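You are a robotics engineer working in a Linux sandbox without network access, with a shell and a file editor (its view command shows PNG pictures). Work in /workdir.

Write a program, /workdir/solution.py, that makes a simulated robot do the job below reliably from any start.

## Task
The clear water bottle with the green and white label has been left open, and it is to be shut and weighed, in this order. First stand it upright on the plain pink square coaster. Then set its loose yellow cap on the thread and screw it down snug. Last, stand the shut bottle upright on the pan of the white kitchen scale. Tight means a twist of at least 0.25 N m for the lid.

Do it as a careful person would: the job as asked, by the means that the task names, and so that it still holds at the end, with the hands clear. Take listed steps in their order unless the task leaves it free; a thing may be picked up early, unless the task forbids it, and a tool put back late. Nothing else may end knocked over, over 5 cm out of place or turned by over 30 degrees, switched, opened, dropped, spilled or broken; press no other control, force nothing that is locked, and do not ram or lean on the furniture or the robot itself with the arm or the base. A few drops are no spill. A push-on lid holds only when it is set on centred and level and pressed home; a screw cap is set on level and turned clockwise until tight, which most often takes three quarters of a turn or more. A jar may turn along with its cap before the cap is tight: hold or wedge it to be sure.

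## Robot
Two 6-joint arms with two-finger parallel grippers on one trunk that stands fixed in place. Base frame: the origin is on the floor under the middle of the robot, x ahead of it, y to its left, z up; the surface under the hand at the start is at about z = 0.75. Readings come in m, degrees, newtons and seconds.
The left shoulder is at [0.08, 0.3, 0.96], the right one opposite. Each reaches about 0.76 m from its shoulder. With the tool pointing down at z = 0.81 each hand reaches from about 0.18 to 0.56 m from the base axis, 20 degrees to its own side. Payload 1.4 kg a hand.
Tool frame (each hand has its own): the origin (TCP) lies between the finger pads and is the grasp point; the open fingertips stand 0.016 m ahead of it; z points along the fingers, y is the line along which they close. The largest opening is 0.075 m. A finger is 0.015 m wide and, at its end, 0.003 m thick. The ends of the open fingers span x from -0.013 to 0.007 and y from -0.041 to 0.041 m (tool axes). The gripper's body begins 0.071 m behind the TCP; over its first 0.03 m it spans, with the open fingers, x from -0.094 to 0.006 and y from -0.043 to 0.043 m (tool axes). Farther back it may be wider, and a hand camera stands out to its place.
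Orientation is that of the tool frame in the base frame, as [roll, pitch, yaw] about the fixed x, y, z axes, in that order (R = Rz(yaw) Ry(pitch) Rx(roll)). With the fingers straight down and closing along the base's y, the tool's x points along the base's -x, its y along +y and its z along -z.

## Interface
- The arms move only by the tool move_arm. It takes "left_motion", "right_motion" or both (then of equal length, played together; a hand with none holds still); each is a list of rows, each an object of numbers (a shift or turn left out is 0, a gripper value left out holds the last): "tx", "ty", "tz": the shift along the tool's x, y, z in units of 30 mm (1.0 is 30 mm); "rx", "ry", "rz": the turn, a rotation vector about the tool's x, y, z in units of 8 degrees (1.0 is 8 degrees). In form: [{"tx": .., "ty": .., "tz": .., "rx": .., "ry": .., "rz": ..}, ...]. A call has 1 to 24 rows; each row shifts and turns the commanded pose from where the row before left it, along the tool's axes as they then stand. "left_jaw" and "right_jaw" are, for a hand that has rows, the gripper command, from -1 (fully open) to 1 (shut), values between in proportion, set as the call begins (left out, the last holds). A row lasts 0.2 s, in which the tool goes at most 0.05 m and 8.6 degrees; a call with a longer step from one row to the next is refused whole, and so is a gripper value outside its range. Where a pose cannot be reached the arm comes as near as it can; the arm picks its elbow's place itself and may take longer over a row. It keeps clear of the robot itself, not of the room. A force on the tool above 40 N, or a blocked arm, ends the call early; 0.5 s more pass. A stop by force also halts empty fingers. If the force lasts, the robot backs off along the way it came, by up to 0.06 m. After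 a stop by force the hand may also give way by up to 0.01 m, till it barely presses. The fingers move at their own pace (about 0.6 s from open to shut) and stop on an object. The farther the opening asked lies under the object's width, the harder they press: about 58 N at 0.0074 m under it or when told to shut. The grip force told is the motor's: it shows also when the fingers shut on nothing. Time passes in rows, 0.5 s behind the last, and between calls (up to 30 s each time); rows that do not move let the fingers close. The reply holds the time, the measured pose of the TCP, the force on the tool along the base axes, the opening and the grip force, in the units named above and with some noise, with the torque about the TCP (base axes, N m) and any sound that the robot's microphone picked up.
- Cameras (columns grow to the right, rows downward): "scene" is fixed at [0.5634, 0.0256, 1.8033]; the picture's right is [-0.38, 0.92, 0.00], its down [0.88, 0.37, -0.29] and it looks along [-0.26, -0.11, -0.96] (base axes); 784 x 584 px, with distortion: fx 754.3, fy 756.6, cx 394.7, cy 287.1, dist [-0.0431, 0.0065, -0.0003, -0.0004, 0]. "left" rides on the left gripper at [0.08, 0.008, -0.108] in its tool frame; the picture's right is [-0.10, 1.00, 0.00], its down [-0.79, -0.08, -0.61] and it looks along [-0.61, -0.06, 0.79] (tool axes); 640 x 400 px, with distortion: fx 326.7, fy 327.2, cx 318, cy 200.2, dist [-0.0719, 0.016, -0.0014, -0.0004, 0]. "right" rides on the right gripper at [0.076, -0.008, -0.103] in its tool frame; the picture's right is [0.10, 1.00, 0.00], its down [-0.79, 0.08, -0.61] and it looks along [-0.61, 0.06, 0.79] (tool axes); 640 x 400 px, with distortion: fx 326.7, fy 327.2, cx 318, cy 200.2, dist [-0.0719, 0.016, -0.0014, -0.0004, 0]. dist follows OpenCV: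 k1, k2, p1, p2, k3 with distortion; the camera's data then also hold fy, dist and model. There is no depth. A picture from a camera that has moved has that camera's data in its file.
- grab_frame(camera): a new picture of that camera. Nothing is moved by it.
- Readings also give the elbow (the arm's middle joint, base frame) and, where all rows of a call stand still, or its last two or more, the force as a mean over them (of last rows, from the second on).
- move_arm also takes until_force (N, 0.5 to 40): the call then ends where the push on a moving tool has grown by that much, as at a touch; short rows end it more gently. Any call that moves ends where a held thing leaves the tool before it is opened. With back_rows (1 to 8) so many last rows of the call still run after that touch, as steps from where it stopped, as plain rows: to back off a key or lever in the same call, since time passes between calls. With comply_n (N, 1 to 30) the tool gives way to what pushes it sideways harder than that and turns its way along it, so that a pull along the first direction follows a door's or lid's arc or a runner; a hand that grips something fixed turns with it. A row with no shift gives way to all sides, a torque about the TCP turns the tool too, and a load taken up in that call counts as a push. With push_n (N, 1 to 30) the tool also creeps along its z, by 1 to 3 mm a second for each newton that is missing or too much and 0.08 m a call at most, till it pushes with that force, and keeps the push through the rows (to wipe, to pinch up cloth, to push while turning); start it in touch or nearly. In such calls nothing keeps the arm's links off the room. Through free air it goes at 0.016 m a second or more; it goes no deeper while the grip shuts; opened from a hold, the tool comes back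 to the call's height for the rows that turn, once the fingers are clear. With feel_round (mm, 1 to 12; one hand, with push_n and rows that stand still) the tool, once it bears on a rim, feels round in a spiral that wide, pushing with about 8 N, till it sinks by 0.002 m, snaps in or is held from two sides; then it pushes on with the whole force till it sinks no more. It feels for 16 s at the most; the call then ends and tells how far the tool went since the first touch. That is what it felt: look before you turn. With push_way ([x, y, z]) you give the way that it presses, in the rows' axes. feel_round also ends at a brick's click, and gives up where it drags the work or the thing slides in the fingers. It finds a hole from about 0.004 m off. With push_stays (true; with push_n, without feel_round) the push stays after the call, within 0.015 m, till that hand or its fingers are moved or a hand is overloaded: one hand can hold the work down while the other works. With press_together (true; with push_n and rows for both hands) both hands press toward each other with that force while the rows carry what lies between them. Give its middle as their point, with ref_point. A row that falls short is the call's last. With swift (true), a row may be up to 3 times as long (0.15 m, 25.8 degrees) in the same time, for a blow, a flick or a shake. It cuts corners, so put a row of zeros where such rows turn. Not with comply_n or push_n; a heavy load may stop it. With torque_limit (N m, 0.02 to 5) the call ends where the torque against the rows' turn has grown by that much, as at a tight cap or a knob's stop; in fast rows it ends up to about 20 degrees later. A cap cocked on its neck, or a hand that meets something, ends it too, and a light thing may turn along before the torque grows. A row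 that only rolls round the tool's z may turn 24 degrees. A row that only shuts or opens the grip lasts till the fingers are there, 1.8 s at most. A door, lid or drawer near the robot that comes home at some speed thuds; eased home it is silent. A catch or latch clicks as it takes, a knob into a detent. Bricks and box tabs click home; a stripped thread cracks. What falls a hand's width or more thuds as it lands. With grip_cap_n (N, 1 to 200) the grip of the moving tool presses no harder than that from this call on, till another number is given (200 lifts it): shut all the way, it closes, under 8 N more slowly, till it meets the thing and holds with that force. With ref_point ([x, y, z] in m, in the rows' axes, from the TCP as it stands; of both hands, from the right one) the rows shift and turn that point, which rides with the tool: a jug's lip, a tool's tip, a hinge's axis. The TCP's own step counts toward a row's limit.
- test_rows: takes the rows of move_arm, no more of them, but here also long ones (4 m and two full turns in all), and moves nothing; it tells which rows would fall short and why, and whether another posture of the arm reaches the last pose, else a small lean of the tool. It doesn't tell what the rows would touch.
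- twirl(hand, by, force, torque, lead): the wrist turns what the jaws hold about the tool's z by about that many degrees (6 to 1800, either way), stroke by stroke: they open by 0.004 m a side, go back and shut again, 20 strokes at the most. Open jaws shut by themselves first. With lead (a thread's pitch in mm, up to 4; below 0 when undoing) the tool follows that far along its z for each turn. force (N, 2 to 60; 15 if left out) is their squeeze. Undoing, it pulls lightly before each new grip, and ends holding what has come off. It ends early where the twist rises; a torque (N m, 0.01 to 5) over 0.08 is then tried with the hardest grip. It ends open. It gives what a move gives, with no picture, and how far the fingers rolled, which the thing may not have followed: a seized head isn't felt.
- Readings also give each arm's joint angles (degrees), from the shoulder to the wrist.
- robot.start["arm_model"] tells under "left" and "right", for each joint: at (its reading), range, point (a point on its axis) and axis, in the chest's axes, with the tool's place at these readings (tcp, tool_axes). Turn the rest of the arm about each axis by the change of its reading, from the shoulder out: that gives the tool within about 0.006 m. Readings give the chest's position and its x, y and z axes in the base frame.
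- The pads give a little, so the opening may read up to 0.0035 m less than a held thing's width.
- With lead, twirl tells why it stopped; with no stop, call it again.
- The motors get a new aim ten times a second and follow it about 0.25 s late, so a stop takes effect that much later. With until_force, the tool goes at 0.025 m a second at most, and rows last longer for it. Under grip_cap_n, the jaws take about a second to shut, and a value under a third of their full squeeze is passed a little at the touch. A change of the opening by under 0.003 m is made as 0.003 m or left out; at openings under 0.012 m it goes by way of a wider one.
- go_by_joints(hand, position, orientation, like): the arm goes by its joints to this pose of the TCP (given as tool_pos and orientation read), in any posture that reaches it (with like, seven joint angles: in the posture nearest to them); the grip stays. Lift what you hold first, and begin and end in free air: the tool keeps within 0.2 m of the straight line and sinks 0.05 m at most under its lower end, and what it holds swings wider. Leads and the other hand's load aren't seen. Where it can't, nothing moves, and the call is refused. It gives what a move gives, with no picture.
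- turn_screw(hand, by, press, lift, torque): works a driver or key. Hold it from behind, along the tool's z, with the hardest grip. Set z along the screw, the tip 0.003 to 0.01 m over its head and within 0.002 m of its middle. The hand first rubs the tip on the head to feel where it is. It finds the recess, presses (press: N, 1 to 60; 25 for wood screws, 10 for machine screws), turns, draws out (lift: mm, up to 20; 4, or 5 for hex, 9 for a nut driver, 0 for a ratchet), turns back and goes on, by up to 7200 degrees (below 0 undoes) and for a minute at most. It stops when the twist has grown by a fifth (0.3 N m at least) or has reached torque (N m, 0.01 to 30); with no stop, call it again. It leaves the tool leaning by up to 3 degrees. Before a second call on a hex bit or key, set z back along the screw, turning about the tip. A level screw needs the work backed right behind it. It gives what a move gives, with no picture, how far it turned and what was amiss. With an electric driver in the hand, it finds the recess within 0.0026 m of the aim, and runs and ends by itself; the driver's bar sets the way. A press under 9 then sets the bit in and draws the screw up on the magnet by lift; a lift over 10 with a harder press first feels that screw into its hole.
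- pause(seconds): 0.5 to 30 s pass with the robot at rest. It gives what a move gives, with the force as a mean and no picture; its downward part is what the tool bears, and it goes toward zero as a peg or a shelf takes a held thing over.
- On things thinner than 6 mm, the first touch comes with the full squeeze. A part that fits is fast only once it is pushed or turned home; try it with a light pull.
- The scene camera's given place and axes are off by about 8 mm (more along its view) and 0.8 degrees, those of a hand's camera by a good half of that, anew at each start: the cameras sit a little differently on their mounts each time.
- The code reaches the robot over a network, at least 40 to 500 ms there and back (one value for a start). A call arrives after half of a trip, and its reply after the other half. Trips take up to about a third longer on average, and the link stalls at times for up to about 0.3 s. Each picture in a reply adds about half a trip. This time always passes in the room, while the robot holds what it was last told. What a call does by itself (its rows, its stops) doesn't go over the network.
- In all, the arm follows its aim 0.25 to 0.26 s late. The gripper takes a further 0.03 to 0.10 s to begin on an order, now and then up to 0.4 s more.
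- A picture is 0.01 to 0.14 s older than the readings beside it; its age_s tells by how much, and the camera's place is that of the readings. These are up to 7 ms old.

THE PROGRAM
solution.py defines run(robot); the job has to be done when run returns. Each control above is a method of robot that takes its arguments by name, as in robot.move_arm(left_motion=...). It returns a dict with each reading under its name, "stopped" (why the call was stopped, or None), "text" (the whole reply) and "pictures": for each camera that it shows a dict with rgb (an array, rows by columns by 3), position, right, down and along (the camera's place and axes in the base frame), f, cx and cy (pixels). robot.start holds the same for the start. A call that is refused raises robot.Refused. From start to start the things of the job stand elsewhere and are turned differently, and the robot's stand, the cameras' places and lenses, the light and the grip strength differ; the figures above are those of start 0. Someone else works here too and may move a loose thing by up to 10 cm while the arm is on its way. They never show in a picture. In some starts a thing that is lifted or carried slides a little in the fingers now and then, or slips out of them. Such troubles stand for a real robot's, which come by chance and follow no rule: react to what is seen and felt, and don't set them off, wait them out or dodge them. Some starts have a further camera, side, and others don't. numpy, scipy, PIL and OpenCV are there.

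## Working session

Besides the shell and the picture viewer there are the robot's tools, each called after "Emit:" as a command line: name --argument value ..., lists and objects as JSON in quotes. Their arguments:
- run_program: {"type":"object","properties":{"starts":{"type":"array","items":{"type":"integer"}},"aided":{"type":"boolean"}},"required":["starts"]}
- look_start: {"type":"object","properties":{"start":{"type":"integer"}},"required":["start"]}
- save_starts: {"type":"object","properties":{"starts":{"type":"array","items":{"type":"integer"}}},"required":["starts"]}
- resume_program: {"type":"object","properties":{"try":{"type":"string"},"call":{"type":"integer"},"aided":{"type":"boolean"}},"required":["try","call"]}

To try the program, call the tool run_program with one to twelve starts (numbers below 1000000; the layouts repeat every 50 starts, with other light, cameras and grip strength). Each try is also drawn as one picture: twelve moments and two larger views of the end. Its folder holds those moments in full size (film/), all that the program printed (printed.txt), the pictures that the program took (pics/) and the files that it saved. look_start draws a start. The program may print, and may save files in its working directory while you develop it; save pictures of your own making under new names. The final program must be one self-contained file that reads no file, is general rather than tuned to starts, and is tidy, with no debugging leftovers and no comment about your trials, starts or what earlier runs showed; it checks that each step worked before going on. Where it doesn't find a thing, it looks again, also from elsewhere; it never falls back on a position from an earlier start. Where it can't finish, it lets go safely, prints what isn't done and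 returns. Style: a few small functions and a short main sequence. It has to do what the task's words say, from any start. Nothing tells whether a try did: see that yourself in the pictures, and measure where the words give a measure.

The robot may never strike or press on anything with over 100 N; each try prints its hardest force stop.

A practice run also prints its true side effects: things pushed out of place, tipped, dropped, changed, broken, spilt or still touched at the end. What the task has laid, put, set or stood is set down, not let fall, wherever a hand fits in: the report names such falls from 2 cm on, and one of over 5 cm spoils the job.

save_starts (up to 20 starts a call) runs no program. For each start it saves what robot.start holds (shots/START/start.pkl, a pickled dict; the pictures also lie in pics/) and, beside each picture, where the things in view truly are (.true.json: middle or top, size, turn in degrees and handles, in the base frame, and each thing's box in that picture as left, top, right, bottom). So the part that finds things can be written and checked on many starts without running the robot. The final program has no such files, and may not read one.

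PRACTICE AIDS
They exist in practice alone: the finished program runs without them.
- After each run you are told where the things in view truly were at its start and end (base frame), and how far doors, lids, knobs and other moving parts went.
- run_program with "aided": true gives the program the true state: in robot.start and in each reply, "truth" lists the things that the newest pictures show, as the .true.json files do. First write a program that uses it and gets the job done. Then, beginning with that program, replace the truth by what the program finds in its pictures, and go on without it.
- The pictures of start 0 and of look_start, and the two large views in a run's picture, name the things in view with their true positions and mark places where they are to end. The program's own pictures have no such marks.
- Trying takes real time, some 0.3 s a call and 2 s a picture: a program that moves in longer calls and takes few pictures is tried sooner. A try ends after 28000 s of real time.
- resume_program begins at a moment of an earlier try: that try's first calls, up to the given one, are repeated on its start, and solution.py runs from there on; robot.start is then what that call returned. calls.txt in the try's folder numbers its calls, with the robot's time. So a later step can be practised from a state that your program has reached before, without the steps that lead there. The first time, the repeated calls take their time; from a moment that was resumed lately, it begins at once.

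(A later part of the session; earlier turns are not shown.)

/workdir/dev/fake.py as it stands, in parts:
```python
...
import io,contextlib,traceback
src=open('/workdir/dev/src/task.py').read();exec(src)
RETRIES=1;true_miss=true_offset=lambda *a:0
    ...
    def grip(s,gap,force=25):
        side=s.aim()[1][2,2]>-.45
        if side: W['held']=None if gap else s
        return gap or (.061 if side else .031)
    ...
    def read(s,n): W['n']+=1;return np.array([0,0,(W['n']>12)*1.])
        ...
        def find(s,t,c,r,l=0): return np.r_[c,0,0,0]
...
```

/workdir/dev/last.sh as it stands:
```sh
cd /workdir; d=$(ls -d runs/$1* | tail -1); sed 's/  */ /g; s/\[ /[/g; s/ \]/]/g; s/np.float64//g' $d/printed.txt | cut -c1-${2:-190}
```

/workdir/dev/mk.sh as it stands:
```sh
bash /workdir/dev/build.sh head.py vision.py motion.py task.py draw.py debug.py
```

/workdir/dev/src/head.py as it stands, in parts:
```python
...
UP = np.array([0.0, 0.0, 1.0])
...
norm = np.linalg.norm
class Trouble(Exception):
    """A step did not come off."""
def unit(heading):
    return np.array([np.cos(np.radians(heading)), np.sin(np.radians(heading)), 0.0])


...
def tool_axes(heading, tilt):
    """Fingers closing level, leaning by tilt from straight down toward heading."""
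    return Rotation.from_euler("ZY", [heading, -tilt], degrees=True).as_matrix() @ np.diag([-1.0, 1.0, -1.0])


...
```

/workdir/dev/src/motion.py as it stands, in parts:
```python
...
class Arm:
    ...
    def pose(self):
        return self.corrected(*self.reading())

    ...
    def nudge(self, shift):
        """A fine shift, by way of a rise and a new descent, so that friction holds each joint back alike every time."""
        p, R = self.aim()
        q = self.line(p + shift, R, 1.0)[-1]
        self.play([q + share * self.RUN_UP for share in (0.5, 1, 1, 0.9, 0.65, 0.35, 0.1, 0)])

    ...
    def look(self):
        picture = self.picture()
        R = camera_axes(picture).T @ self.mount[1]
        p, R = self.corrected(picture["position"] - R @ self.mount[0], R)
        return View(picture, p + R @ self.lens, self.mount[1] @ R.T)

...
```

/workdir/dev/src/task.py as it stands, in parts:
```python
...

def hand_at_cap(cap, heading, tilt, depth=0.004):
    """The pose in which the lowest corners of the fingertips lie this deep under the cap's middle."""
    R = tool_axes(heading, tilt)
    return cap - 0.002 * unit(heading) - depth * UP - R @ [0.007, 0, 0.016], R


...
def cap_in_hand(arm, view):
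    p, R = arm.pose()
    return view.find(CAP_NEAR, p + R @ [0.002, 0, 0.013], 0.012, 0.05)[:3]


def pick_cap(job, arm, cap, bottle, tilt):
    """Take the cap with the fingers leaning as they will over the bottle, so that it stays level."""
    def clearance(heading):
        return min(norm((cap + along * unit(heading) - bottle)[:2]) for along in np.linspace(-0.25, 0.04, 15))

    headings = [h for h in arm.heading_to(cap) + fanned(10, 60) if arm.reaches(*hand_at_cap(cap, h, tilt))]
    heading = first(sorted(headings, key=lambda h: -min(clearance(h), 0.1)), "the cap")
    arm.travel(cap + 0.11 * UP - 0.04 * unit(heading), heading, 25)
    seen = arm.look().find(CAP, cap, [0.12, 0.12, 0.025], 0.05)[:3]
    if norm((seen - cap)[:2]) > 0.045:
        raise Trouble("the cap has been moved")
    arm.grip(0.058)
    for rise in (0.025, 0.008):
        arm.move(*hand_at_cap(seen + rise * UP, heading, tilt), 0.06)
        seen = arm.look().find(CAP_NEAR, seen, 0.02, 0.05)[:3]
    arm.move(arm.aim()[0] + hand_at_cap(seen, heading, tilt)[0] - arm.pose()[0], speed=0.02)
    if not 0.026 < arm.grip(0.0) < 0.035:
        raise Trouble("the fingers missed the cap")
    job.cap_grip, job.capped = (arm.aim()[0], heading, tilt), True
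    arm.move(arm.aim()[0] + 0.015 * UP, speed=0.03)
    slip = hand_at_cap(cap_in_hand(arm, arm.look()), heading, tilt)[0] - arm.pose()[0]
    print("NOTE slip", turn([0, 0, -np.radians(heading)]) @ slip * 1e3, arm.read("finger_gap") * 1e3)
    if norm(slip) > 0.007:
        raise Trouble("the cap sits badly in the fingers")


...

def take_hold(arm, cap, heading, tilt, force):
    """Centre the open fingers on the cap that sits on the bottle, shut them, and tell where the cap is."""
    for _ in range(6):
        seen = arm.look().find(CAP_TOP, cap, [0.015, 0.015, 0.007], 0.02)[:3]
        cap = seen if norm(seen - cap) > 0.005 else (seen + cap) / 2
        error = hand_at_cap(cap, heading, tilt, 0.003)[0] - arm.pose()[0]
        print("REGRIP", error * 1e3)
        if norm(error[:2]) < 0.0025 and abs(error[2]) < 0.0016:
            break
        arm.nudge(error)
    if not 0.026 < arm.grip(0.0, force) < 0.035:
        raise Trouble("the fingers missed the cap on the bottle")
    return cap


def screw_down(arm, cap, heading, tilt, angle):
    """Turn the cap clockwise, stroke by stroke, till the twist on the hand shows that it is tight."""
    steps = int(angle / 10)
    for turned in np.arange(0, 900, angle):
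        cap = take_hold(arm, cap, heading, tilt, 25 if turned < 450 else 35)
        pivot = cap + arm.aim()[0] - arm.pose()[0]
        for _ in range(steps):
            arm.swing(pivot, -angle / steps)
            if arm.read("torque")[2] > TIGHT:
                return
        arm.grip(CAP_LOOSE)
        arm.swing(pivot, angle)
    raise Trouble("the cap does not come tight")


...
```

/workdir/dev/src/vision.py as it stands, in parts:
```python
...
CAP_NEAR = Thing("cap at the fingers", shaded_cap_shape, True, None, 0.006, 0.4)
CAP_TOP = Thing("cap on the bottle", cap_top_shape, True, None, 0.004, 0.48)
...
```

```bash
cd /workdir/dev; mkdir -p old/src5; cp src/*.py old/src5/; python3 - <<'E'
s=open('src/task.py').read()
s=s.replace('''def hand_at_cap(cap, heading, tilt, depth=0.004):
    """The pose in which the lowest corners of the fingertips lie this deep under the cap's middle."""
    R = tool_axes(heading, tilt)
    return cap - 0.002 * unit(heading) - depth * UP - R @ [0.007, 0, 0.016], R
''','''def hand_at_cap(cap, heading, tilt, depth=0.002):
    """The pose in which the lowest corners of the fingertips lie this deep under the cap's middle."""
    R = tool_axes(heading, tilt)
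    return cap - 0.003 * unit(heading) - depth * UP - R @ [0.007, 0, 0.016], R
''')
old=s[s.index('def take_hold'):s.index('def screw_down')]
s=s.replace(old,'')
new='''def take_hold(arm, thing, cap, posture, depth, force):
    """Centre the open fingers on the cap, shut them, and tell where the cap is."""
    for attempt in range(6):
        seen = arm.look().find(thing, cap, [0.015, 0.015, 0.007], 0.02)[:3]
        cap = seen if norm(seen - cap) > 0.005 else (seen + cap) / 2
        error = hand_at_cap(cap, *posture, depth)[0] - arm.pose()[0]
        print("REGRIP", error * 1e3)
        if norm(error[:2]) < 0.0028 and abs(error[2]) < 0.0022 + 0.0003 * attempt:
            break
        arm.nudge(error * (1 if norm(error) > 0.006 else 0.8))
    if not 0.026 < arm.grip(0.0, force) < 0.035:
        raise Trouble("the fingers missed the cap")
    return cap


'''
s=s.replace('def pick_cap',new+'def pick_cap')
s=s.replace('''    if not 0.026 < arm.grip(0.0) < 0.035:
        raise Trouble("the fingers missed the cap")
    job.cap_grip''','''    take_hold(arm, CAP_NEAR, seen, (heading, tilt), 0.002, 25)
    job.cap_grip''')
s=s.replace('''cap = take_hold(arm, cap, heading, tilt, 25 if turned < 450 else 35)''','''cap = take_hold(arm, CAP_TOP, cap, (heading, tilt), 0.004, 25 if turned < 450 else 35)''')
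s=s.replace("if norm(slip) > 0.007:","if norm(slip) > 0.01:")
s=s.replace("p + R @ [0.002, 0, 0.013], 0.012","p + R @ [0.003, 0, 0.016], 0.012")
open('src/task.py','w').write(s)
E
bash mk.sh; python3 fake.py 0.015 | tail -3; cat rep.py; cat pk.py
```

```text
jitter 0.015

"""rep.py prefix... : short report of runs"""
import sys,glob,re,pickle,numpy as np
np.set_printoptions(precision=1,suppress=True,linewidth=200)
for pre in sys.argv[1:]:
  for d in sorted(glob.glob(f'/workdir/runs/{pre}*')):
    t=open(d+'/printed.txt').read();t=re.sub(r' +',' ',t).replace('[ ','[').replace(' ]',']').replace('np.float64','')
    L=t.split('\n');print('==',d.split('/')[-1])
    n=0;last=''
    for l in L:
        m=re.match(r' ?(\d+) (le|ri|sc|si) ',l)
        if m: n=m.group(1);last=l
        if l.startswith(('Trouble','Not done','Traceback','  File','TEXT')) or 'Error' in l: print(f'  @{n}',l[:170]);
        elif l.startswith(('MISS','PLAN','SLIDE','NOTE')): print(f'  @{n}',re.sub(r'(\.\d)\d+',r'\1',l)[:120])
    off=[l for l in L if l.startswith('OFFSET')];print('  offsets',len(off),[l[l.index('both')+5:].replace('true (array(','T').replace(', ',' ') for l in off[-2:]],'regrips',sum(l.startswith('REGRIP') for l in L))
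    try: D=pickle.load(open(d+'/log.pkl','rb'))
    except Exception as e: print('no log');continue
    M=D['moves'];sw=[m for m in M if m['fn'][-2]=='swing' and m['rd']['left_finger_gap']<.04]
    print('  tz',' '.join('%d'%round(m['rd']['left_torque'][2]*100) for m in sw))
    print('  max tilt',max([m['T'].get('water bottle',{}).get('tilt') or 0 for m in M]),'lid',max([m['T'].get('lid',{}).get('tilt') or 0 for m in M]),'time',M[-1]['rd']['time_s'])
    lo={}
    for e in D['log']:
        k=e['fn'][:6]+':'+e['thing'].replace('cap on the bottle','top').replace('cap in the hand','skirt')[:5];lo[k]=min(lo.get(k,9),e['score'])
    print('  low',' '.join(f'{k}={v*100:.0f}' for k,v in lo.items() if v<.42))
import sys;sys.path.insert(0,'/workdir/dev')
from vt import *
np.set_printoptions(precision=1,suppress=True,linewidth=200)
for r in sys.argv[1:]:
    D=pickle.load(open(f'/workdir/runs/{r}/log.pkl','rb'));a=arm_of(int(r.split('start')[1]),'left');print(r)
    M=[m for m in D['moves'] if 'pick_cap' in m['fn']][:9];c=np.array(M[0]['T']['lid']['centre'])
    for m in M[2:]:
        p,R,_=a.forward(m['q']);h=np.arctan2(*R[:2,1]*[-1,1]);H=turn([0,0,-h]);rd=m['rd'];qm=np.radians(rd['left_joint angles'])[a.JOINTS]
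        print(' ',m['fn'][-2:],'aim',H@(p-c)*1e3,'read',H@(rd['left_tool_pos']-c)*1e3,'dq',np.degrees(qm-m['q']),'F',H@rd['left_wrist_force'],'lid',H@(m['T']['lid']['centre']-c)*1e3)
    print('  seen',[H@(e['pose'][:3]-c)*1e3 for e in D['log'] if e['fn'] in('pick_cap','cap_in_hand')][:4])
```

Emit:
run_program --starts '[4,18,0,1,3,5]' --aided true

```text
start 4: the program ran to its end; ended at 432 s after 260 calls; force stops 0; side effects: none; picture: runs/029_start4/film.png
truly, at the start (base frame, m): water bottle middle [0.568, -0.056, 0.856], turned 12.0 degrees; pink pulp coaster middle [0.571, 0.052, 0.751], turned -170.0 degrees; kitchen scale pan top [0.498, -0.265, 0.768], turned -90.0 degrees; kitchen scale tare button middle [0.394, -0.32, 0.769], slid to -0.0 (shut 0.0, open 0.002); kitchen scale middle [0.48, -0.265, 0.759], turned -90.0 degrees; lid middle [0.48, 0.205, 0.756], turned -90.0 degrees; pink cards in an open sleeve middle [0.42, -0.45, 0.751], turned -90.0 degrees; sponge middle [0.65, 0.215, 0.766]; rough cream art board middle [0.655, 0.36, 0.751], turned -88.0 degrees; blue wave gift box lid middle [0.64, -0.49, 0.779], turned -88.0 degrees; blue wave gift box middle [0.64, -0.49, 0.77], turned -88.0 degrees; blank art board middle [0.66, 0.51, 0.751], turned -92.0 degrees
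truly, at the end (base frame, m): water bottle middle [0.503, -0.25, 0.874], turned -8.0 degrees; pink pulp coaster middle [0.571, 0.052, 0.751], turned -170.0 degrees; kitchen scale pan top [0.498, -0.265, 0.768], turned -90.0 degrees; pink cards in an open sleeve middle [0.42, -0.45, 0.751], turned -90.0 degrees; kitchen scale tare button middle [0.394, -0.32, 0.769], slid to -0.0 (shut 0.0, open 0.002); lid middle [0.503, -0.25, 0.978], turned -25.0 degrees; kitchen scale middle [0.48, -0.265, 0.759], turned -90.0 degrees
truly, parts that move: kitchen scale tare button slides from 0 (shut) to 2 (open) mm: -0 at the start, -0 to -0 on the way, -0 at the end; right bench drawer slides from 0 (shut) to 360 (open) mm: 0 at the start, 0 to 0 on the way, 0 at the end; sealer arm turns from -28 (shut) to 0 (open) degrees: -28 at the start, -28 to -28 on the way, -28 at the end
ap 60.2 tz -0.01 [('wat', 0.875, 1, -8.0), ('lid', 0.978, 1, -25.0)]
     r t421 lag [-2.6  0.7 -3.8] [-0.1  0.3  0.3] gap 75.0 tz 0.0 [('wat', 0.874, 0, -8.0), ('lid', 0.978, 0, -25.0)]
112 sc follow scale 0.68 d[-7.3 -8.   0. ] lean[0. 0.] err[-12.9  -2.2   0. ] tilt None
113 sc bottle_from_above cap 0.68 d[-0.7  3.5 -0. ] lean[0. 0.] err[-11.2  -5.7  -2. ] tilt 0
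MISS [ 0.7 -3.5] [ -5. -15.]
                                                                                                                                                                                                                                                                                                                                                                                                                                                                                                                                                                                                                                                                                                                                                                                                                                                                                                                                                                                                                                                                                                                                                                                                                                                                                                                                                                                                                                                                                                                                                                                                                                                                                                                                                                                                                                                                                                                                                                                                                                                                                                                                                                                    .

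start 18: the program ran to its end; ended at 337 s after 244 calls; force stops 0; side effects: none; picture: runs/029_start18/film.png
truly, at the start (base frame, m): water bottle middle [0.622, 0.018, 0.856], turned 146.0 degrees; pink pulp coaster middle [0.414, 0.111, 0.751], turned -174.0 degrees; kitchen scale pan top [0.448, -0.265, 0.768], turned -90.0 degrees; kitchen scale tare button middle [0.344, -0.32, 0.769], slid to -0.0 (shut 0.0, open 0.002); kitchen scale middle [0.43, -0.265, 0.759], turned -90.0 degrees; lid middle [0.43, 0.205, 0.756], turned -90.0 degrees; rough cream art board middle [0.605, 0.26, 0.751], turned -88.0 degrees; blank art board middle [0.61, 0.41, 0.751], turned -92.0 degrees; pink cards in an open sleeve middle [0.37, -0.55, 0.751], turned -90.0 degrees; sponge middle [0.6, 0.115, 0.766]; blue wave gift box lid middle [0.59, -0.59, 0.779], turned -88.0 degrees; blank art board middle [0.61, 0.56, 0.751], turned -87.0 degrees; blue wave gift box middle [0.59, -0.59, 0.77], turned -88.0 degrees; dish of rice paste middle [0.78, 0.29, 0.761], turned -90.0 degrees; rinsing bowl middle [0.78, 0.13, 0.784], turned -90.0 degrees; wave paper offcut middle [0.59, 0.675, 0.75], turned -6.0 degrees
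truly, at the end (base frame, m): water bottle middle [0.45, -0.263, 0.874], turned 148.0 degrees; pink pulp coaster middle [0.414, 0.111, 0.751], turned -174.0 degrees; kitchen scale pan top [0.448, -0.265, 0.768], turned -90.0 degrees; lid middle [0.45, -0.263, 0.978], turned -3.0 degrees; pink cards in an open sleeve middle [0.37, -0.55, 0.751], turned -90.0 degrees; kitchen scale tare button middle [0.344, -0.32, 0.769], slid to -0.0 (shut 0.0, open 0.002); kitchen scale middle [0.43, -0.265, 0.759], turned -90.0 degrees; blue wave gift box lid middle [0.59, -0.59, 0.779], turned -88.0 degrees; blue wave gift box middle [0.59, -0.59, 0.77], turned -88.0 degrees
truly, parts that move: kitchen scale tare button slides from 0 (shut) to 2 (open) mm: -0 at the start, -0 to -0 on the way, -0 at the end; middle bench drawer slides from 0 (shut) to 360 (open) mm: 0 at the start, 0 to 0 on the way, 0 at the end
 0.1] gap 60.2 tz -0.03 [('wat', 0.875, 0, 149.0), ('lid', 0.978, 0, -3.0)]
     r t328 lag [-0.9  0.7 -0.8] [-0.1  0.2  0.1] gap 74.9 tz 0.02 [('wat', 0.874, 0, 148.0), ('lid', 0.978, 0, -3.0)]
110 sc follow scale 0.65 d[-0.8  0.4  0. ] lean[0. 0.] err[-1.   0.9  0. ] tilt None
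111 sc bottle_from_above cap 0.65 d[ 1.4  0.5 -0. ] lean[0. 0.] err[-0.8 -0.9 -2. ] tilt 0
MISS [-1.4 -0.5] [-2. -2.]
                                                                                                                                                                                                                                                                                                                                                                                                                                                                                                                                                                                                                                                                                                                                                                                                                                                                                                                                                                                                                                                                                                                                                                                                                                                                                                                                                                                                                                                                                                                                                                                                                                                                                                                                                                                                                                                                                                                                                                                                                                                                                                                                                                                    .

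start 0: the program ran to its end; ended at 248 s after 185 calls; force stops 0; side effects: none; picture: runs/029_start0/film.png
truly, at the start (base frame, m): water bottle middle [0.532, -0.047, 0.856], turned -176.0 degrees; pink pulp coaster middle [0.388, 0.084, 0.751], turned -73.0 degrees; kitchen scale pan top [0.448, -0.239, 0.768], turned -90.0 degrees; kitchen scale tare button middle [0.344, -0.294, 0.769], slid to -0.0 (shut 0.0, open 0.002); kitchen scale middle [0.43, -0.239, 0.759], turned -90.0 degrees; lid middle [0.43, 0.231, 0.756], turned -90.0 degrees; pink cards in an open sleeve middle [0.37, -0.45, 0.751], turned -90.0 degrees; sponge middle [0.6, 0.215, 0.766]; rough cream art board middle [0.605, 0.36, 0.751], turned -88.0 degrees; blue wave gift box lid middle [0.59, -0.49, 0.779], turned -88.0 degrees; blue wave gift box middle [0.59, -0.49, 0.77], turned -88.0 degrees; blank art board middle [0.61, 0.51, 0.751], turned -92.0 degrees; rinsing bowl middle [0.78, 0.23, 0.784], turned -90.0 degrees; dish of rice paste middle [0.78, 0.39, 0.761], turned -90.0 degrees; blank art board middle [0.61, 0.66, 0.751], turned -87.0 degrees
truly, at the end (base frame, m): water bottle middle [0.446, -0.238, 0.874], turned -162.0 degrees; pink pulp coaster middle [0.388, 0.084, 0.751], turned -73.0 degrees; kitchen scale pan top [0.448, -0.239, 0.768], turned -90.0 degrees; pink cards in an open sleeve middle [0.37, -0.45, 0.751], turned -90.0 degrees; lid middle [0.446, -0.238, 0.978], turned 6.0 degrees; kitchen scale tare button middle [0.344, -0.294, 0.769], slid to -0.0 (shut 0.0, open 0.002); blue wave gift box lid middle [0.59, -0.49, 0.779], turned -88.0 degrees; kitchen scale middle [0.43, -0.239, 0.759], turned -90.0 degrees; blue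 wave gift box middle [0.59, -0.49, 0.77], turned -88.0 degrees; blank art board middle [0.61, 0.51, 0.751], turned -92.0 degrees
truly, parts that move: kitchen scale tare button slides from 0 (shut) to 2 (open) mm: -0 at the start, -0 to -0 on the way, -0 at the end; middle bench drawer slides from 0 (shut) to 360 (open) mm: 0 at the start, 0 to 0 on the way, 0 at the end; sealer arm turns from -28 (shut) to 0 (open) degrees: -28 at the start, -28 to -28 on the way, -28 at the end; sealer timer dial turns from -60 (shut) to 60 (open) degrees: -60 at the start, -60 to -60 on the way, -60 at the end
0.3] gap 61.4 tz -0.06 [('wat', 0.875, 0, -162.0), ('lid', 0.978, 0, 6.0)]
     r t238 lag [-0.4 -0.5 -0.8] [-0.  -0.1  0.3] gap 75.0 tz -0.03 [('wat', 0.874, 0, -162.0), ('lid', 0.978, 0, 6.0)]
 80 sc follow scale 0.69 d[-1.1  0.5  0. ] lean[0. 0.] err[ 6.2 -9.   0. ] tilt None
 81 sc bottle_from_above cap 0.66 d[-3.1  1.5 -0. ] lean[0. 0.] err[ 6.3 -9.  -2. ] tilt 0
MISS [ 3.1 -1.5] [ 2. -1.]
                                                                                                                                                                                                                                                                                                                                                                                                                                                                                                                                                                                                                                                                                                                                                                                                                                                                                                                                                                                                                                                                                                                                                                                                                                                                                                                                                                                                                                                   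                                                                                                                                                                                                                                                                                                                                                                                                                                                                                                                                                                                                                                                                                                                                 .

start 1: the program ran to its end; ended at 287 s after 202 calls; force stops 0; side effects: none; picture: runs/029_start1/film.png
truly, at the start (base frame, m): water bottle middle [0.681, 0.06, 0.856], turned -51.0 degrees; pink pulp coaster middle [0.478, 0.065, 0.751], turned -114.0 degrees; kitchen scale pan top [0.551, -0.2, 0.768], turned -90.0 degrees; kitchen scale tare button middle [0.447, -0.255, 0.769], slid to -0.0 (shut 0.0, open 0.002); lid middle [0.533, 0.27, 0.756], turned -90.0 degrees; pink cards in an open sleeve middle [0.42, -0.45, 0.751], turned -90.0 degrees; kitchen scale middle [0.533, -0.2, 0.759], turned -90.0 degrees; right bench drawer middle [0.528, -0.264, 0.63], slid to 0.0 (shut 0.0, open 0.36); middle bench drawer middle [0.528, 0.351, 0.63], slid to 0.0 (shut 0.0, open 0.36); sponge middle [0.65, 0.215, 0.766]; rough cream art board middle [0.655, 0.36, 0.751], turned -88.0 degrees; blue wave gift box lid middle [0.64, -0.49, 0.779], turned -88.0 degrees; blue wave gift box middle [0.64, -0.49, 0.77], turned -88.0 degrees; blank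 art board middle [0.66, 0.51, 0.751], turned -92.0 degrees
truly, at the end (base frame, m): water bottle middle [0.553, -0.2, 0.874], turned -69.0 degrees; pink pulp coaster middle [0.478, 0.065, 0.751], turned -114.0 degrees; kitchen scale pan top [0.551, -0.2, 0.768], turned -90.0 degrees; pink cards in an open sleeve middle [0.42, -0.45, 0.751], turned -90.0 degrees; kitchen scale tare button middle [0.447, -0.255, 0.769], slid to -0.0 (shut 0.0, open 0.002); lid middle [0.553, -0.2, 0.978], turned -37.0 degrees; blue wave gift box lid middle [0.64, -0.49, 0.779], turned -88.0 degrees
truly, parts that move: kitchen scale tare button slides from 0 (shut) to 2 (open) mm: -0 at the start, -0 to -0 on the way, -0 at the end; right bench drawer slides from 0 (shut) to 360 (open) mm: 0 at the start, 0 to 0 on the way, 0 at the end; middle bench drawer slides from 0 (shut) to 360 (open) mm: 0 at the start, 0 to 0 on the way, 0 at the end; water mister trigger turns from 0 (shut) to 20 (open) degrees: -0 at the start, -0 to -0 on the way, -0 at the end; sealer arm turns from -28 (shut) to 0 (open) degrees: -28 at the start, -28 to -28 on the way, -28 at the end; sealer timer dial turns from -60 (shut) to 60 (open) degrees: -60 at the start, -60 to -60 on the way, -60 at the end
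 60.5 tz -0.03 [('wat', 0.875, 1, -69.0), ('lid', 0.978, 1, -37.0)]
     r t277 lag [-1.  -1.5 -1.8] [-0.1  0.2  0.3] gap 74.5 tz -0.03 [('wat', 0.874, 0, -69.0), ('lid', 0.978, 0, -37.0)]
 96 sc follow scale 0.58 d[-1.3  0.9  0. ] lean[0. 0.] err[-11.8   8.9   0. ] tilt None
 97 sc bottle_from_above cap 0.75 d[-2.4  0.7 -0. ] lean[0. 0.] err[-14.9   8.7  -2. ] tilt 0
MISS [ 2.4 -0.7] [-2.  0.]
                                                                                                                                                                                                                                                                                                                                                                                                                                                                                                                                                                                                                                                                                                                                                                                                                                                                                                                                                                                                                                                                                                                                                                                                                                                                                                                                                                                                                                                                                                                                                                                                                                                                                                                                                                                                                                                                                                                                                                                                                                                                                  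                                                                                                  .

start 3: the program ran to its end; ended at 381 s after 219 calls; force stops 0; side effects: none; picture: runs/029_start3/film.png
truly, at the start (base frame, m): water bottle middle [0.576, 0.016, 0.856], turned -63.0 degrees; pink pulp coaster middle [0.39, 0.151, 0.751], turned -106.0 degrees; kitchen scale pan top [0.498, -0.182, 0.768], turned -90.0 degrees; kitchen scale tare button middle [0.394, -0.237, 0.769], slid to -0.0 (shut 0.0, open 0.002); lid middle [0.48, 0.288, 0.756], turned -90.0 degrees; kitchen scale middle [0.48, -0.182, 0.759], turned -90.0 degrees; pink cards in an open sleeve middle [0.42, -0.55, 0.751], turned -90.0 degrees; middle bench drawer middle [0.528, 0.251, 0.63], slid to 0.0 (shut 0.0, open 0.36); right bench drawer middle [0.528, -0.364, 0.63], slid to 0.0 (shut 0.0, open 0.36); rough cream art board middle [0.655, 0.26, 0.751], turned -88.0 degrees; blank art board middle [0.66, 0.41, 0.751], turned -92.0 degrees; sponge middle [0.65, 0.115, 0.766]; blue wave gift box lid middle [0.64, -0.59, 0.779], turned -88.0 degrees; blank art board middle [0.66, 0.56, 0.751], turned -87.0 degrees; blue wave gift box middle [0.64, -0.59, 0.77], turned -88.0 degrees; dish of rice paste middle [0.83, 0.29, 0.761], turned -90.0 degrees
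truly, at the end (base frame, m): water bottle middle [0.487, -0.18, 0.874], turned -76.0 degrees; pink pulp coaster middle [0.39, 0.151, 0.751], turned -107.0 degrees; kitchen scale pan top [0.498, -0.182, 0.768], turned -90.0 degrees; pink cards in an open sleeve middle [0.42, -0.55, 0.751], turned -90.0 degrees; lid middle [0.487, -0.18, 0.978], turned -26.0 degrees; kitchen scale tare button middle [0.394, -0.237, 0.769], slid to -0.0 (shut 0.0, open 0.002)
truly, parts that move: kitchen scale tare button slides from 0 (shut) to 2 (open) mm: -0 at the start, -0 to -0 on the way, -0 at the end; middle bench drawer slides from 0 (shut) to 360 (open) mm: 0 at the start, 0 to 0 on the way, 0 at the end; right bench drawer slides from 0 (shut) to 360 (open) mm: 0 at the start, 0 to 0 on the way, 0 at the end
-0.1] gap 60.0 tz 0.01 [('wat', 0.877, 1, -76.0), ('lid', 0.981, 1, -26.0)]
     r t368 lag [-2.1  0.7  0. ] [-0.3 -0.1  0.2] gap 75.0 tz 0.0 [('wat', 0.874, 0, -76.0), ('lid', 0.978, 0, -26.0)]
109 sc follow scale 0.54 d[-0.4  0.7  0. ] lean[0. 0.] err[-1.6  3.9  0. ] tilt None
110 sc bottle_from_above cap 0.44 d[-8.8  1.4 -0. ] lean[0. 0.] err[ 1.   2.6 -2. ] tilt 0
MISS [ 8.8 -1.4] [11. -2.]
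                                                                                                                                                                                                                                                                                                                                                                                                                                                                                                                                                                                                                                                                                                                                                                                                                                                                                                                                                                                                                                                                                                                                                                                                                                                                                                                                                                                                                                                                                                                                                                                                                                                                                                                                                                                                                                                                                                                                                                                                                                                                                                                                                                                    .

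start 5: the program ran to its end; ended at 382 s after 235 calls; force stops 0; side effects: none; picture: runs/029_start5/film.png
truly, at the start (base frame, m): water bottle middle [0.558, -0.057, 0.856], turned 160.0 degrees; pink pulp coaster middle [0.464, 0.061, 0.751], turned 50.0 degrees; kitchen scale pan top [0.543, -0.25, 0.768], turned -90.0 degrees; kitchen scale tare button middle [0.439, -0.305, 0.769], slid to -0.0 (shut 0.0, open 0.002); kitchen scale middle [0.525, -0.25, 0.759], turned -90.0 degrees; lid middle [0.525, 0.22, 0.756], turned -90.0 degrees; pink cards in an open sleeve middle [0.42, -0.5, 0.751], turned -90.0 degrees; rough cream art board middle [0.655, 0.31, 0.751], turned -88.0 degrees; sponge middle [0.65, 0.165, 0.766]; blank art board middle [0.66, 0.46, 0.751], turned -92.0 degrees; blue wave gift box lid middle [0.64, -0.54, 0.779], turned -88.0 degrees; blue wave gift box middle [0.64, -0.54, 0.77], turned -88.0 degrees; blank art board middle [0.66, 0.61, 0.751], turned -87.0 degrees
truly, at the end (base frame, m): water bottle middle [0.542, -0.25, 0.874], turned 139.0 degrees; pink pulp coaster middle [0.464, 0.061, 0.751], turned 50.0 degrees; kitchen scale pan top [0.543, -0.25, 0.768], turned -90.0 degrees; pink cards in an open sleeve middle [0.42, -0.5, 0.751], turned -90.0 degrees; lid middle [0.542, -0.25, 0.978], turned -33.0 degrees; kitchen scale tare button middle [0.439, -0.305, 0.769], slid to -0.0 (shut 0.0, open 0.002)
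truly, parts that move: kitchen scale tare button slides from 0 (shut) to 2 (open) mm: -0 at the start, -0 to -0 on the way, -0 at the end; middle bench drawer slides from 0 (shut) to 360 (open) mm: 0 at the start, 0 to 0 on the way, 0 at the end; sealer arm turns from -28 (shut) to 0 (open) degrees: -28 at the start, -28 to -28 on the way, -28 at the end; sealer timer dial turns from -60 (shut) to 60 (open) degrees: -60 at the start, -60 to -60 on the way, -60 at the end
  0.3 -0.1] gap 60.1 tz 0.02 [('wat', 0.876, 0, 139.0), ('lid', 0.979, 0, -33.0)]
     r t371 lag [-3.2  1.1 -2.5] [-0.3  0.2 -0. ] gap 75.0 tz 0.01 [('wat', 0.874, 0, 139.0), ('lid', 0.978, 0, -33.0)]
161 sc follow scale 0.72 d[ 0. -0.  0.] lean[0. 0.] err[17.8 -1.7  0. ] tilt None
162 sc bottle_from_above cap 0.67 d[-3.1 -1.  -0. ] lean[0. 0.] err[15.7 -2.6 -2. ] tilt 0
MISS [3.1 1. ] [1. 0.]
                                                                                                                                                                                                                                                                                                                                                                                                                                                                                                                                                                                                                                                                                                                                                                                                                                                                                                                                                                                                                                                                                                                                                                                                                                                                                                                                                                                                                                                                                                                                                                                     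                                                                                                                                                                                                                                                                                                                                                                                                                                                                                                                                                                                               .
```

```bash
cd /workdir; python3 dev/rep.py 029
```

```text
== 029_start0
  @4 MISS [-142.8 132.1] [-144. 131.]
  @22 MISS [-1.5 -1.9] [-2. 0.]
  @23 PLAN 48.0 -2.7 30 60
  @31 NOTE slip [-0.2 0.1 0.5] 30.5
  @60 MISS [55.6 -330.8] [58. -325.]
  @81 MISS [3.1 -1.5] [2. -1.]
  offsets 3 ['[-0.6 -0.1 -27.6] T[0.  0.  -27.5]) 1 0)', '[-0.4 -0.2 -13.9] T[-0.  1.  -13.5]) 1 1)'] regrips 7
  tz 7 9 11 14 12 9 10 12 6 6 10 11 15 10 5 10 12 9 6 9 2 8 7 11 27 31 56
  max tilt 1 lid 5 time 246.5
  low bottle:mouth=3 face_b:bottl=38 grasp_:label=40 follow:coast=33 shut_b:bottl=42 bottle:cap=4 follow:scale=28
== 029_start1
  @4 MISS [-192. 3.9] [-203. 5.]
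  @22 MISS [-13.9 -0.8] [-18. -2.]
  @23 PLAN 41.1 -12.6 30 59.9
  @32 NOTE slip [3.3 -0.1 0.9] 30.8
  @74 MISS [57. -262.4] [55. -270.]
  @97 MISS [2.4 -0.7] [-2. 0.]
  offsets 4 ['[-0.5 -0.3 -28.3] T[-1.  -0.2 -28.5]) 1 0)', '[-0.2 -0.1 -13.9] T[-0.2 1.  -14.5]) 1 1)'] regrips 16
  tz 10 11 11 15 10 13 11 12 12 10 7 11 13 14 14 14 9 13 17 5 31 35 52
  max tilt 1 lid 5 time 285.5
  low bottle:mouth=6 face_b:bottl=39 grasp_:label=30 shut_b:bottl=39 bottle:cap=8 follow:scale=12
== 029_start18
  @4 MISS [-205.8 94.8] [-208. 93.]
  @25 MISS [2. 1.6] [4. 0.]
  @26 PLAN 48.8 -3.0 30 60
  @35 NOTE slip [0.6 0.1 2.7] 30.4
  @40 Trouble: the cap in the hand is not where it was expected
  @42 MISS [2. 1.7] [4. 0.]
  @43 PLAN 48.8 -2.8 30 60
  @51 NOTE slip [-4.8 0.3 -2.3] 30.4
  @86 MISS [36.8 -367.2] [39. -374.]
  @111 MISS [-1.4 -0.5] [-2. -2.]
  offsets 4 ['[0.7 0.2 -27.] T[1.  0.1 -26.5]) 1 0)', '[0.5 -0.2 -16.2] T[0.  0.  -16.5]) 1 0)'] regrips 10
  tz 8 11 16 12 11 7 8 12 10 9 7 6 13 8 16 9 11 14 11 8 10 6 16 10 24 42 41 51
  max tilt 1 lid 5 time 335.9
  low bottle:mouth=2 face_b:bottl=40 follow:coast=30 cap_to:skirt=12 bottle:cap=5 follow:scale=22
== 029_start3
  @4 MISS [-180.8 131.9] [-186. 135.]
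  @26 MISS [-1.6 1.9] [-4. 1.]
  @27 PLAN 53.7 1.5 30 60
  @38 NOTE slip [1.6 0.6 -0.2] 30.7
  @68 MISS [10.4 -420.4] [107. -331.]
  @69 Trouble: the bottle is not where it was expected
  @71 MISS [113.2 -324.1] [107. -331.]
  @110 MISS [8.8 -1.4] [11. -2.]
  offsets 3 ['[0.5 0.7 -27.] T[0.  1.  -27.5]) 1 0)', '[0.1 -0.1 -14.4] T[0.  1.  -14.5]) 0 0)'] regrips 10
  tz 13 14 14 14 11 13 13 15 12 13 14 8 9 10 -2 13 14 11 11 7 17 11 12 10 25 44 41 51
  max tilt 2 lid 5 time 377.9
  low bottle:mouth=7 face_b:bottl=18 grasp_:label=37 follow:coast=18 bottle:cap=5 follow:scale=16 survey:bottl=38
== 029_start4
  @4 MISS [-0.1 108.] [3. 108.]
  @20 MISS [-1.3 1.2] [2. 0.]
  @21 PLAN 34.6 -15.9 45 50.0
  @30 NOTE slip [11.7 -1.2 -3.6] 30.5
  @30 Trouble: the cap sits badly in the fingers
  @32 MISS [-1.3 1.2] [2. 0.]
  @33 PLAN 34.6 -15.9 45 50.0
  @41 NOTE slip [-6.6 0.2 -3.6] 30.5
  @92 MISS [-66.7 -304.7] [-73. -318.]
  @113 MISS [0.7 -3.5] [-5. -15.]
  offsets 5 ['[0.6 0.4 -28.4] T[0.  0.  -27.5]) 1 0)', '[-0.1 0.1 -14.4] T[0.  0.  -14.5]) 0 0)'] regrips 17
  tz 13 6 15 14 17 11 12 9 12 13 9 11 14 11 12 12 14 14 9 9 10 12 15 9 19 40 55
  max tilt 1 lid 11 time 429.5
  low bottle:mouth=2 face_b:bottl=38 follow:coast=23 survey:scale=33 bottle:cap=2 follow:scale=38
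== 029_start5
  @4 MISS [-92.2 119.6] [-94. 118.]
  @22 MISS [1.6 -1.9] [0. -3.]
  @23 PLAN 40.6 -10.1 30 60
  @31 NOTE slip [-3.6 -0.1 -1.3] 30.5
  @141 MISS [79.3 -315.4] [79. -313.]
  @162 MISS [3.1 1.] [1. 0.]
  offsets 19 ['[2.4 -0.4 -26.4] T[2.  0.4 -26.5]) 2 0)', '[0.8 -0.9 -17.2] T[1.2 -0.8 -17.5]) 2 0)'] regrips 8
  tz 6 9 8 14 10 8 9 7 11 8 11 8 14 13 12 6 8 5 10 4 11 9 9 11 30 28 57
  max tilt 1 lid 4 time 379.7
  low bottle:mouth=2 face_b:bottl=34 grasp_:label=41 follow:coast=26 shut_b:bottl=40 bottle:cap=1 follow:scale=27
```

```bash
cd /workdir; cat dev/pick.py; bash dev/last.sh 029_start3 150 | grep -v '^ *[lr] t' | sed -n '/^ *6[4-9] /,/^ *7[2] /p' | head -30; echo; bash dev/last.sh 029_start18 150 | grep -v '^ *[lr] t' | sed -n '/^ *3[4-9] /,/^ *41 /p' | head -20; python3 dev/pk.py 029_start4
```

```text
"""pick.py run:i,j,k ... : pictures of log entries (half size) with the fit drawn"""
import sys;sys.path.insert(0,'/workdir/dev')
from vt import *
def full(e,pose=None,z=.66):
    v=lview(e);thing=THINGS[e['thing']];pose=e['pose'] if pose is None else pose;p=v.pic
    K=np.array([[p['f'],0,p['cx']],[0,p['fy'],p['cy']],[0,0,1]]);im=cv2.undistort(p['rgb'],K,np.array(p['dist'],float))[...,::-1].copy()
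    ray=pose[:3]-v.position;yaw=pose[3] if not thing.is_round else np.arctan2(-ray[1],-ray[0])
    up=upward(pose);side=np.cross(up,[np.cos(yaw),np.sin(yaw),0]);F=v.project@np.c_[np.cross(side,up),side,up,ray]
    for g in thing.shape(2*norm(ray)/v.focal,-ray[2]/norm(ray)):
        y=np.c_[g[1],np.ones(len(g[1]))]@F.T
        for q in y[:,:2]/y[:,2:]:
            if np.abs(q).max()<1e4: cv2.circle(im,tuple(int(x) for x in q.round()),2,(255,0,0),-1)
    im=im[::-1,::-1].copy() if im.shape[0]==400 else cv2.resize(im,(640,400))
    im=cv2.resize(im,None,fx=z,fy=z,interpolation=cv2.INTER_AREA);cv2.putText(im,f"{e['run']} {e['i']} {e['cam'][:1]} {e['score']:.2f}",(4,14),0,.5,(0,255,0),2);return im
if __name__=='__main__':
    ims=[]
    for a in sys.argv[1:]:
        r,ii=a.split(':');L=list(logs(r.replace('s','_start')+'/..' if 0 else r.replace('s','_start')));L=[e for e in L if e['run']==r]
        ims+=[full(L[int(i)]) for i in ii.split(',')]
    sheet(ims,3)
 64 le take_hold cap on the bottle 0.72 d[0.2 -0.9 -1.4] lean[1.1 -0.8] err[-0.3 0.6 -0.9] tilt 1
REGRIP [0.9 0.5 -1.3]
 65 sc survey scale 0.69 d[-3.2 -178.8 0.] lean[0. 0.] err[-1.2 3.2 0.] tilt None
 66 sc bottle_from_above cap 0.05 d[10.4 26.4 -0.] lean[0. 0.] err[116.2 -301.5 14.] tilt 0
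 67 sc bottle_from_above mouth 0.07 d[-40. 22.9 0.] lean[0. 0.] err[65.8 -304.9 16.5] tilt 0
 68 sc bottle_from_above cap 0.35 d[97.9 93.8 -0.] lean[0. 0.] err[95.4 92.6 -4.] tilt 0
MISS [10.4 -420.4] [107. -331.]
 69 ri face_bottle bottle 0.18 d[-102.4 -109.3 -10.3] lean[4.3 7.7] err[-7. -16.8 -11.8] tilt 0
Trouble: the bottle is not where it was expected
 70 sc follow scale 0.69 d[-0.1 0. 0.] lean[0. 0.] err[-1.3 3.2 0.] tilt None
 71 ri survey bottle 0.38 d[-116.4 145.3 -14.6] lean[2.1 3.7] err[-7.4 -3.7 -16.1] tilt 0
MISS [113.2 -324.1] [107. -331.]
 72 ri face_bottle bottle 0.35 d[3.2 1.5 -16.3] lean[4.1 5.5] err[-4.1 -2.2 -17.8] tilt 0

 34 le take_hold cap at the fingers 0.64 d[-1.7 1.5 1.] lean[1.1 -0.1] err[1. 4.4 2.5] tilt 0
REGRIP [-0.3 -0.4 1.6]
 35 le cap_in_hand cap at the fingers 0.62 d[0.2 0.2 2.7] lean[1.7 2.8] err[1.7 2.8 1.9] tilt 0
NOTE slip [0.6 0.1 2.7] 30.4
 36 le seat_cap neck 0.57 d[-1.1 2.9 4.8] lean[1.3 0.9] err[0.3 4.8 5.3] tilt 0
 37 le cap_in_hand cap at the fingers 0.64 d[5.5 0.5 0.] lean[-1.3 1.1] err[6.7 5.1 -0.6] tilt 0
 38 le cap_to_ring neck 0.55 d[-0.6 0.3 0.6] lean[1.7 1.5] err[-0.3 5.1 5.9] tilt 0
 39 ri cap_to_ring bottle 0.52 d[-1.1 -2.2 1.6] lean[0.7 0.8] err[-5. 3.5 2.1] tilt 0
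 40 ri cap_to_ring cap in the hand 0.12 d[1.7 18. -10.] lean[0. 0.] err[-2.4 27.6 -16.4] tilt 0
Trouble: the cap in the hand is not where it was expected
 41 sc follow coaster 0.58 d[1.2 -0.4 0.] lean[0. 0.] err[2.6 -4.5 1.] tilt 0
029_start4
  ['pick_cap', 'grip'] aim [-51.9 -10.3 110.4] read [-51.3 -14.2 107.3] dq [ 0.4  0.6 -0.1 -0.3 -0.1  1.2] F [ 0.8 -0.5  1.6] lid [0. 0. 0.]
  ['move', 'play'] aim [-10.5   0.5  40.5] read [-13.6  -3.   37.1] dq [ 0.2  0.3  0.2  0.2 -0.3  1.2] F [-0.5 -1.2  3.4] lid [0. 0. 0.]
  ['move', 'play'] aim [-9.1  3.1 21.8] read [-11.3  -0.8  18. ] dq [ 0.3  0.6  0.2 -0.2 -0.4  1.1] F [ 0.6 -0.2  2.4] lid [0. 0. 0.]
  ['move', 'play'] aim [-5.1  4.  15.6] read [-4.5  0.6 14.1] dq [ 0.2  0.3 -0.3  0.  -0.3  1.2] F [-3.7 -1.2  2.1] lid [0. 0. 0.]
  ['nudge', 'play'] aim [-7.7  3.9 13.9] read [-9.3  1.3 10.9] dq [-0.   0.4  0.2 -0.4 -0.6  1.1] F [ 0.9 -1.4  0.6] lid [0. 0. 0.]
  ['take_hold', 'grip'] aim [-7.7  3.9 13.9] read [-9.4  1.3 10.3] dq [-0.1  0.6  0.2 -0.6 -0.9  0.9] F [ 0.5 -0.2  2.4] lid [-0.2  1.   1. ]
  ['move', 'play'] aim [-7.7  3.9 28.9] read [-9.4  1.9 27. ] dq [-0.2  0.2  0.1  0.2 -0.9  0.9] F [ 0. -1. -3.] lid [-0.2  1.  17. ]
  seen [array([-1.2,  0.5,  1.3]), array([ 0.2,  3.1, -0.4]), array([ 3.2,  2.3, -1.2]), array([12.7,  2.7, 10.4])]
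```

```bash
cd /workdir; bash dev/last.sh 029_start1 170 | sed -n '1,45p'; bash dev/last.sh 029_start5 170 | grep OFFSET
```

```text
 0 le find_lens fingertips 0.65 d[-3.3 0.8 5.5] lean[0. 0.] 
 1 ri find_lens fingertips 0.43 d[-4. 3.1 11.4] lean[0. 0.] 
 l t2 lag [0. -0.3 0.3] [-0. 0. 0.] gap 74.9 tz 0.02 [('wat', 0.856, 0, 146.0), ('lid', 0.756, 0, -90.0)]
 r t8 lag [0.2 0.2 0.] [-0.1 -0.1 -0.] gap 74.9 tz 0.02 [('wat', 0.856, 0, 146.0), ('lid', 0.756, 0, -90.0)]
 2 sc survey coaster 0.71 d[-84.7 106.8 0.] lean[0. 0.] err[1.3 -4.2 1.] tilt 0
 3 sc bottle_from_above mouth 0.06 d[-12.3 11.9 0.] lean[0. 0.] err[-219. 100.7 2.5] tilt 0
 4 sc bottle_from_above mouth 0.52 d[51.1 42.1 0.] lean[0. 0.] err[-0.9 -5.9 0.5] tilt 0
MISS [-205.8 94.8] [-208. 93.]
 5 ri face_bottle bottle 0.45 d[11.6 31.3 -4.9] lean[6.8 2.1] err[10.7 25.4 -4.4] tilt 0
 6 ri face_bottle bottle 0.55 d[-11.9 -13.3 17.8] lean[-2. -0.5] err[6.9 6.2 18.3] tilt 0
 7 ri grasp_bottle label 0.66 d[0.1 -5.8 7.6] lean[-2.9 -0.5] err[-2.1 -3.2 8.1] tilt 0
 8 ri grasp_bottle label 0.63 d[0.1 -0.6 0.1] lean[-1.1 0.3] err[-4.6 -5. 0.6] tilt 0
 9 ri grasp_bottle label 0.66 d[0.2 -0.8 -0.8] lean[-1.4 -0.3] err[-4.5 -5.8 -0.2] tilt 0
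 r t32 lag [1.3 -0.3 1.2] [-0.1 -0.1 -0.] gap 61.2 tz -0.07 [('wat', 0.857, 0, 146.0), ('lid', 0.756, 0, -90.0)]
 10 ri label_in_hand label 0.65 d[-0.4 -0.1 8.4] lean[-1.3 0.3] err[-3.8 -5.3 -0.8] tilt 0
 r t35 lag [1.3 -0.8 0.9] [-0.2 -0. 0.1] gap 61.2 tz -0.01 [('wat', 0.881, 0, 146.0), ('lid', 0.756, 0, -90.0)]
 11 ri label_in_hand label 0.66 d[-0.4 -0.1 8.3] lean[-1.7 0.1] err[-1.8 -4.8 4.1] tilt 0
 12 sc bottle_from_above mouth 0.53 d[2. -0.7 -0.] lean[0. 0.] err[0.2 -5.5 -0.9] tilt 0
 13 sc follow coaster 0.71 d[-0. -0. 0.] lean[0. 0.] err[1.3 -4.2 1.] tilt 0
WAY [-204.9 95.3] shift [2. -0.7] true [-206. 94.]
 r t39 lag [0.6 -1. -2.7] [-0.2 0.4 -0.4] gap 61.2 tz 0.03 [('wat', 0.879, 1, 154.0), ('lid', 0.756, 0, -90.0)]
 14 ri label_in_hand label 0.65 d[-0.8 -0.1 8.4] lean[-0.9 -0.4] err[-5.3 -0.5 3.8] tilt 1
 15 sc bottle_from_above mouth 0.47 d[4.7 -3.3 -0.] lean[0. 0.] err[2.5 -4.5 -1.2] tilt 1
 16 sc follow coaster 0.32 d[-0.3 6.5 0.] lean[0. 0.] err[1. 2.3 1.] tilt 0
WAY [-110.1 53.4] shift [6.8 -4.] true [-109. 53.]
 r t43 lag [-0.4 -1. -1.8] [-0.4 0.5 -0.3] gap 61.2 tz 0.01 [('wat', 0.879, 1, 164.0), ('lid', 0.756, 0, -90.0)]
 17 ri label_in_hand label 0.63 d[-0.2 0.1 8.2] lean[-1. -0.1] err[-5.1 0.6 4.5] tilt 1
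 18 sc bottle_from_above mouth 0.43 d[1.8 -1.2 0.] lean[0. 0.] err[3.4 -4.6 -0.5] tilt 1
 19 sc follow coaster 0.30 d[6. 1.5 0.] lean[0. 0.] err[7.4 -2.6 1.] tilt 0
WAY [-13.1 7.4] shift [8.5 -5.2] true [-11. 7.]
 r t46 lag [-0.1 -0.5 -2.] [-0.5 0.4 -0.2] gap 61.2 tz 0.05 [('wat', 0.88, 1, 164.0), ('lid', 0.756, 0, -90.0)]
 20 ri label_in_hand label 0.63 d[-0.4 -0.2 8.3] lean[-1.1 0.] err[-4.5 0.2 3.5] tilt 1
 21 sc bottle_from_above mouth 0.41 d[0. 0.5 -0.] lean[0. 0.] err[4.1 -4.5 -1.5] tilt 1
 22 sc follow coaster 0.31 d[-5.2 4. 0.] lean[0. 0.] err[-3.9 -0.1 1.] tilt 0
WAY [0.3 0.4] shift [8.6 -4.7] true [3. 0.]
 23 ri label_in_hand label 0.63 d[-0.7 -0.3 8.4] lean[-0.9 0.2] err[-4.9 0.1 3.7] tilt 1
 r t50 lag [-0.4 -0.8 1.7] [-0.1 0.1 -0.1] gap 61.2 tz 0.02 [('wat', 0.859, 0, 164.0), ('lid', 0.756, 0, -90.0)]
 r t52 lag [-0.8 -0.7 -2.5] [-0.4 0.5 -0.2] gap 74.9 tz -0.01 [('wat', 0.858, 0, 165.0), ('lid', 0.756, 0, -90.0)]
 24 sc follow coaster 0.58 d[1.2 -0.4 0.] lean[0. 0.] err[2.6 -4.5 1.] tilt 0
 25 sc bottle_from_above mouth 0.41 d[-2. -1.6 0.] lean[0. 0.] err[3.3 -5.8 0.5] tilt 0
MISS [2. 1.6] [4. 0.]
 26 le shut_bottle bottle 0.49 d[-8.1 3.5 -6.4] lean[3.6 0.9] err[-4.8 -2.3 -5.9] tilt 0
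PLAN 48.89500507765042 -3.046220205370748 30 60
 27 sc survey cap 0.62 d[-68. 200.3 -0.] lean[0. 0.] err[2. -4.7 0.4] tilt 0
 28 ri face_bottle bottle 0.40 d[-6.2 23.6 -28.4] lean[6.7 7.7] err[-2.9 17.8 -27.9] tilt 0
OFFSET left [-5.5 0.4 -27.6] both [-0.7 0. -32.3] true (array([-1. , -0.2, -32.5]), 1, 0)
OFFSET left [-4.4 -0.7 -22.8] both [-0.3 -1. -26.9] true (array([0.2, -1. , -27.5]), 1, 0)
OFFSET left [-7. -0.4 -16.3] both [-2.4 -0.8 -20.9] true (array([-2. , -0.4, -20.5]), 0, 0)
OFFSET left [-3.5 -1.3 -23.8] both [0.5 -1.6 -27.7] true (array([0.2, -1. , -27.5]), 1, 0)
OFFSET left [-5.6 -0.7 -26.5] both [-2.2 -0.9 -29.7] true (array([-2. , -0.4, -29.5]), 1, 0)
OFFSET left [-8.7 -0. -16.3] both [-4. -0.3 -20.8] true (array([-4.1, 0.3, -20.5]), 0, 0)
OFFSET left [-3.2 -1.2 -25.4] both [-1.3 -1.4 -28.4] true (array([-0.8, -1.2, -28.5]), 1, 0)
OFFSET left [-3.4 1. -23.3] both [-0.1 0.8 -27.2] true (array([-0.4, 2. , -27.5]), 1, 0)
OFFSET left [-3.2 -0.1 -21.3] both [2.3 -0.5 -26.4] true (array([2. , 0.4, -26.5]), 1, 0)
OFFSET left [-4.6 0. -16.2] both [0.9 -0.4 -20.9] true (array([1. , 0.2, -20.5]), 0, 0)
OFFSET left [-0.1 0.5 -23.] both [2.8 0.3 -26.3] true (array([3. , 0.5, -26.5]), 1, 0)
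OFFSET left [-5.2 0.7 -22.] both [-0.4 0.4 -26.5] true (array([-1.2, 0.8, -26.5]), 1, 0)
OFFSET left [-7.3 0.6 -16.1] both [-2. 0.2 -20.6] true (array([-2.1, 0.6, -20.5]), 1, 0)
OFFSET left [-1.9 -1.5 -24.8] both [0.3 -1.7 -27.3] true (array([0.2, -1. , -27.5]), 2, 0)
OFFSET left [-3.6 0.4 -24.4] both [-3.6 0.4 -27.1] true (array([-3.3, 1.4, -26.5]), 2, 0)
OFFSET left [-10.2 0.9 -16.2] both [-4.6 0.5 -20.7] true (array([-4.3, 1.3, -20.5]), 1, 0)
OFFSET left [-4.6 1. -25.5] both [-2.7 0.8 -28.2] true (array([-2.3, 1.6, -28.5]), 2, 0)
OFFSET left [-1.2 -0.2 -22.1] both [2.4 -0.4 -26.4] true (array([2. , 0.4, -26.5]), 2, 0)
OFFSET left [-2.5 -0.6 -14.2] both [0.8 -0.9 -17.2] true (array([1.2, -0.8, -17.5]), 2, 0)
```

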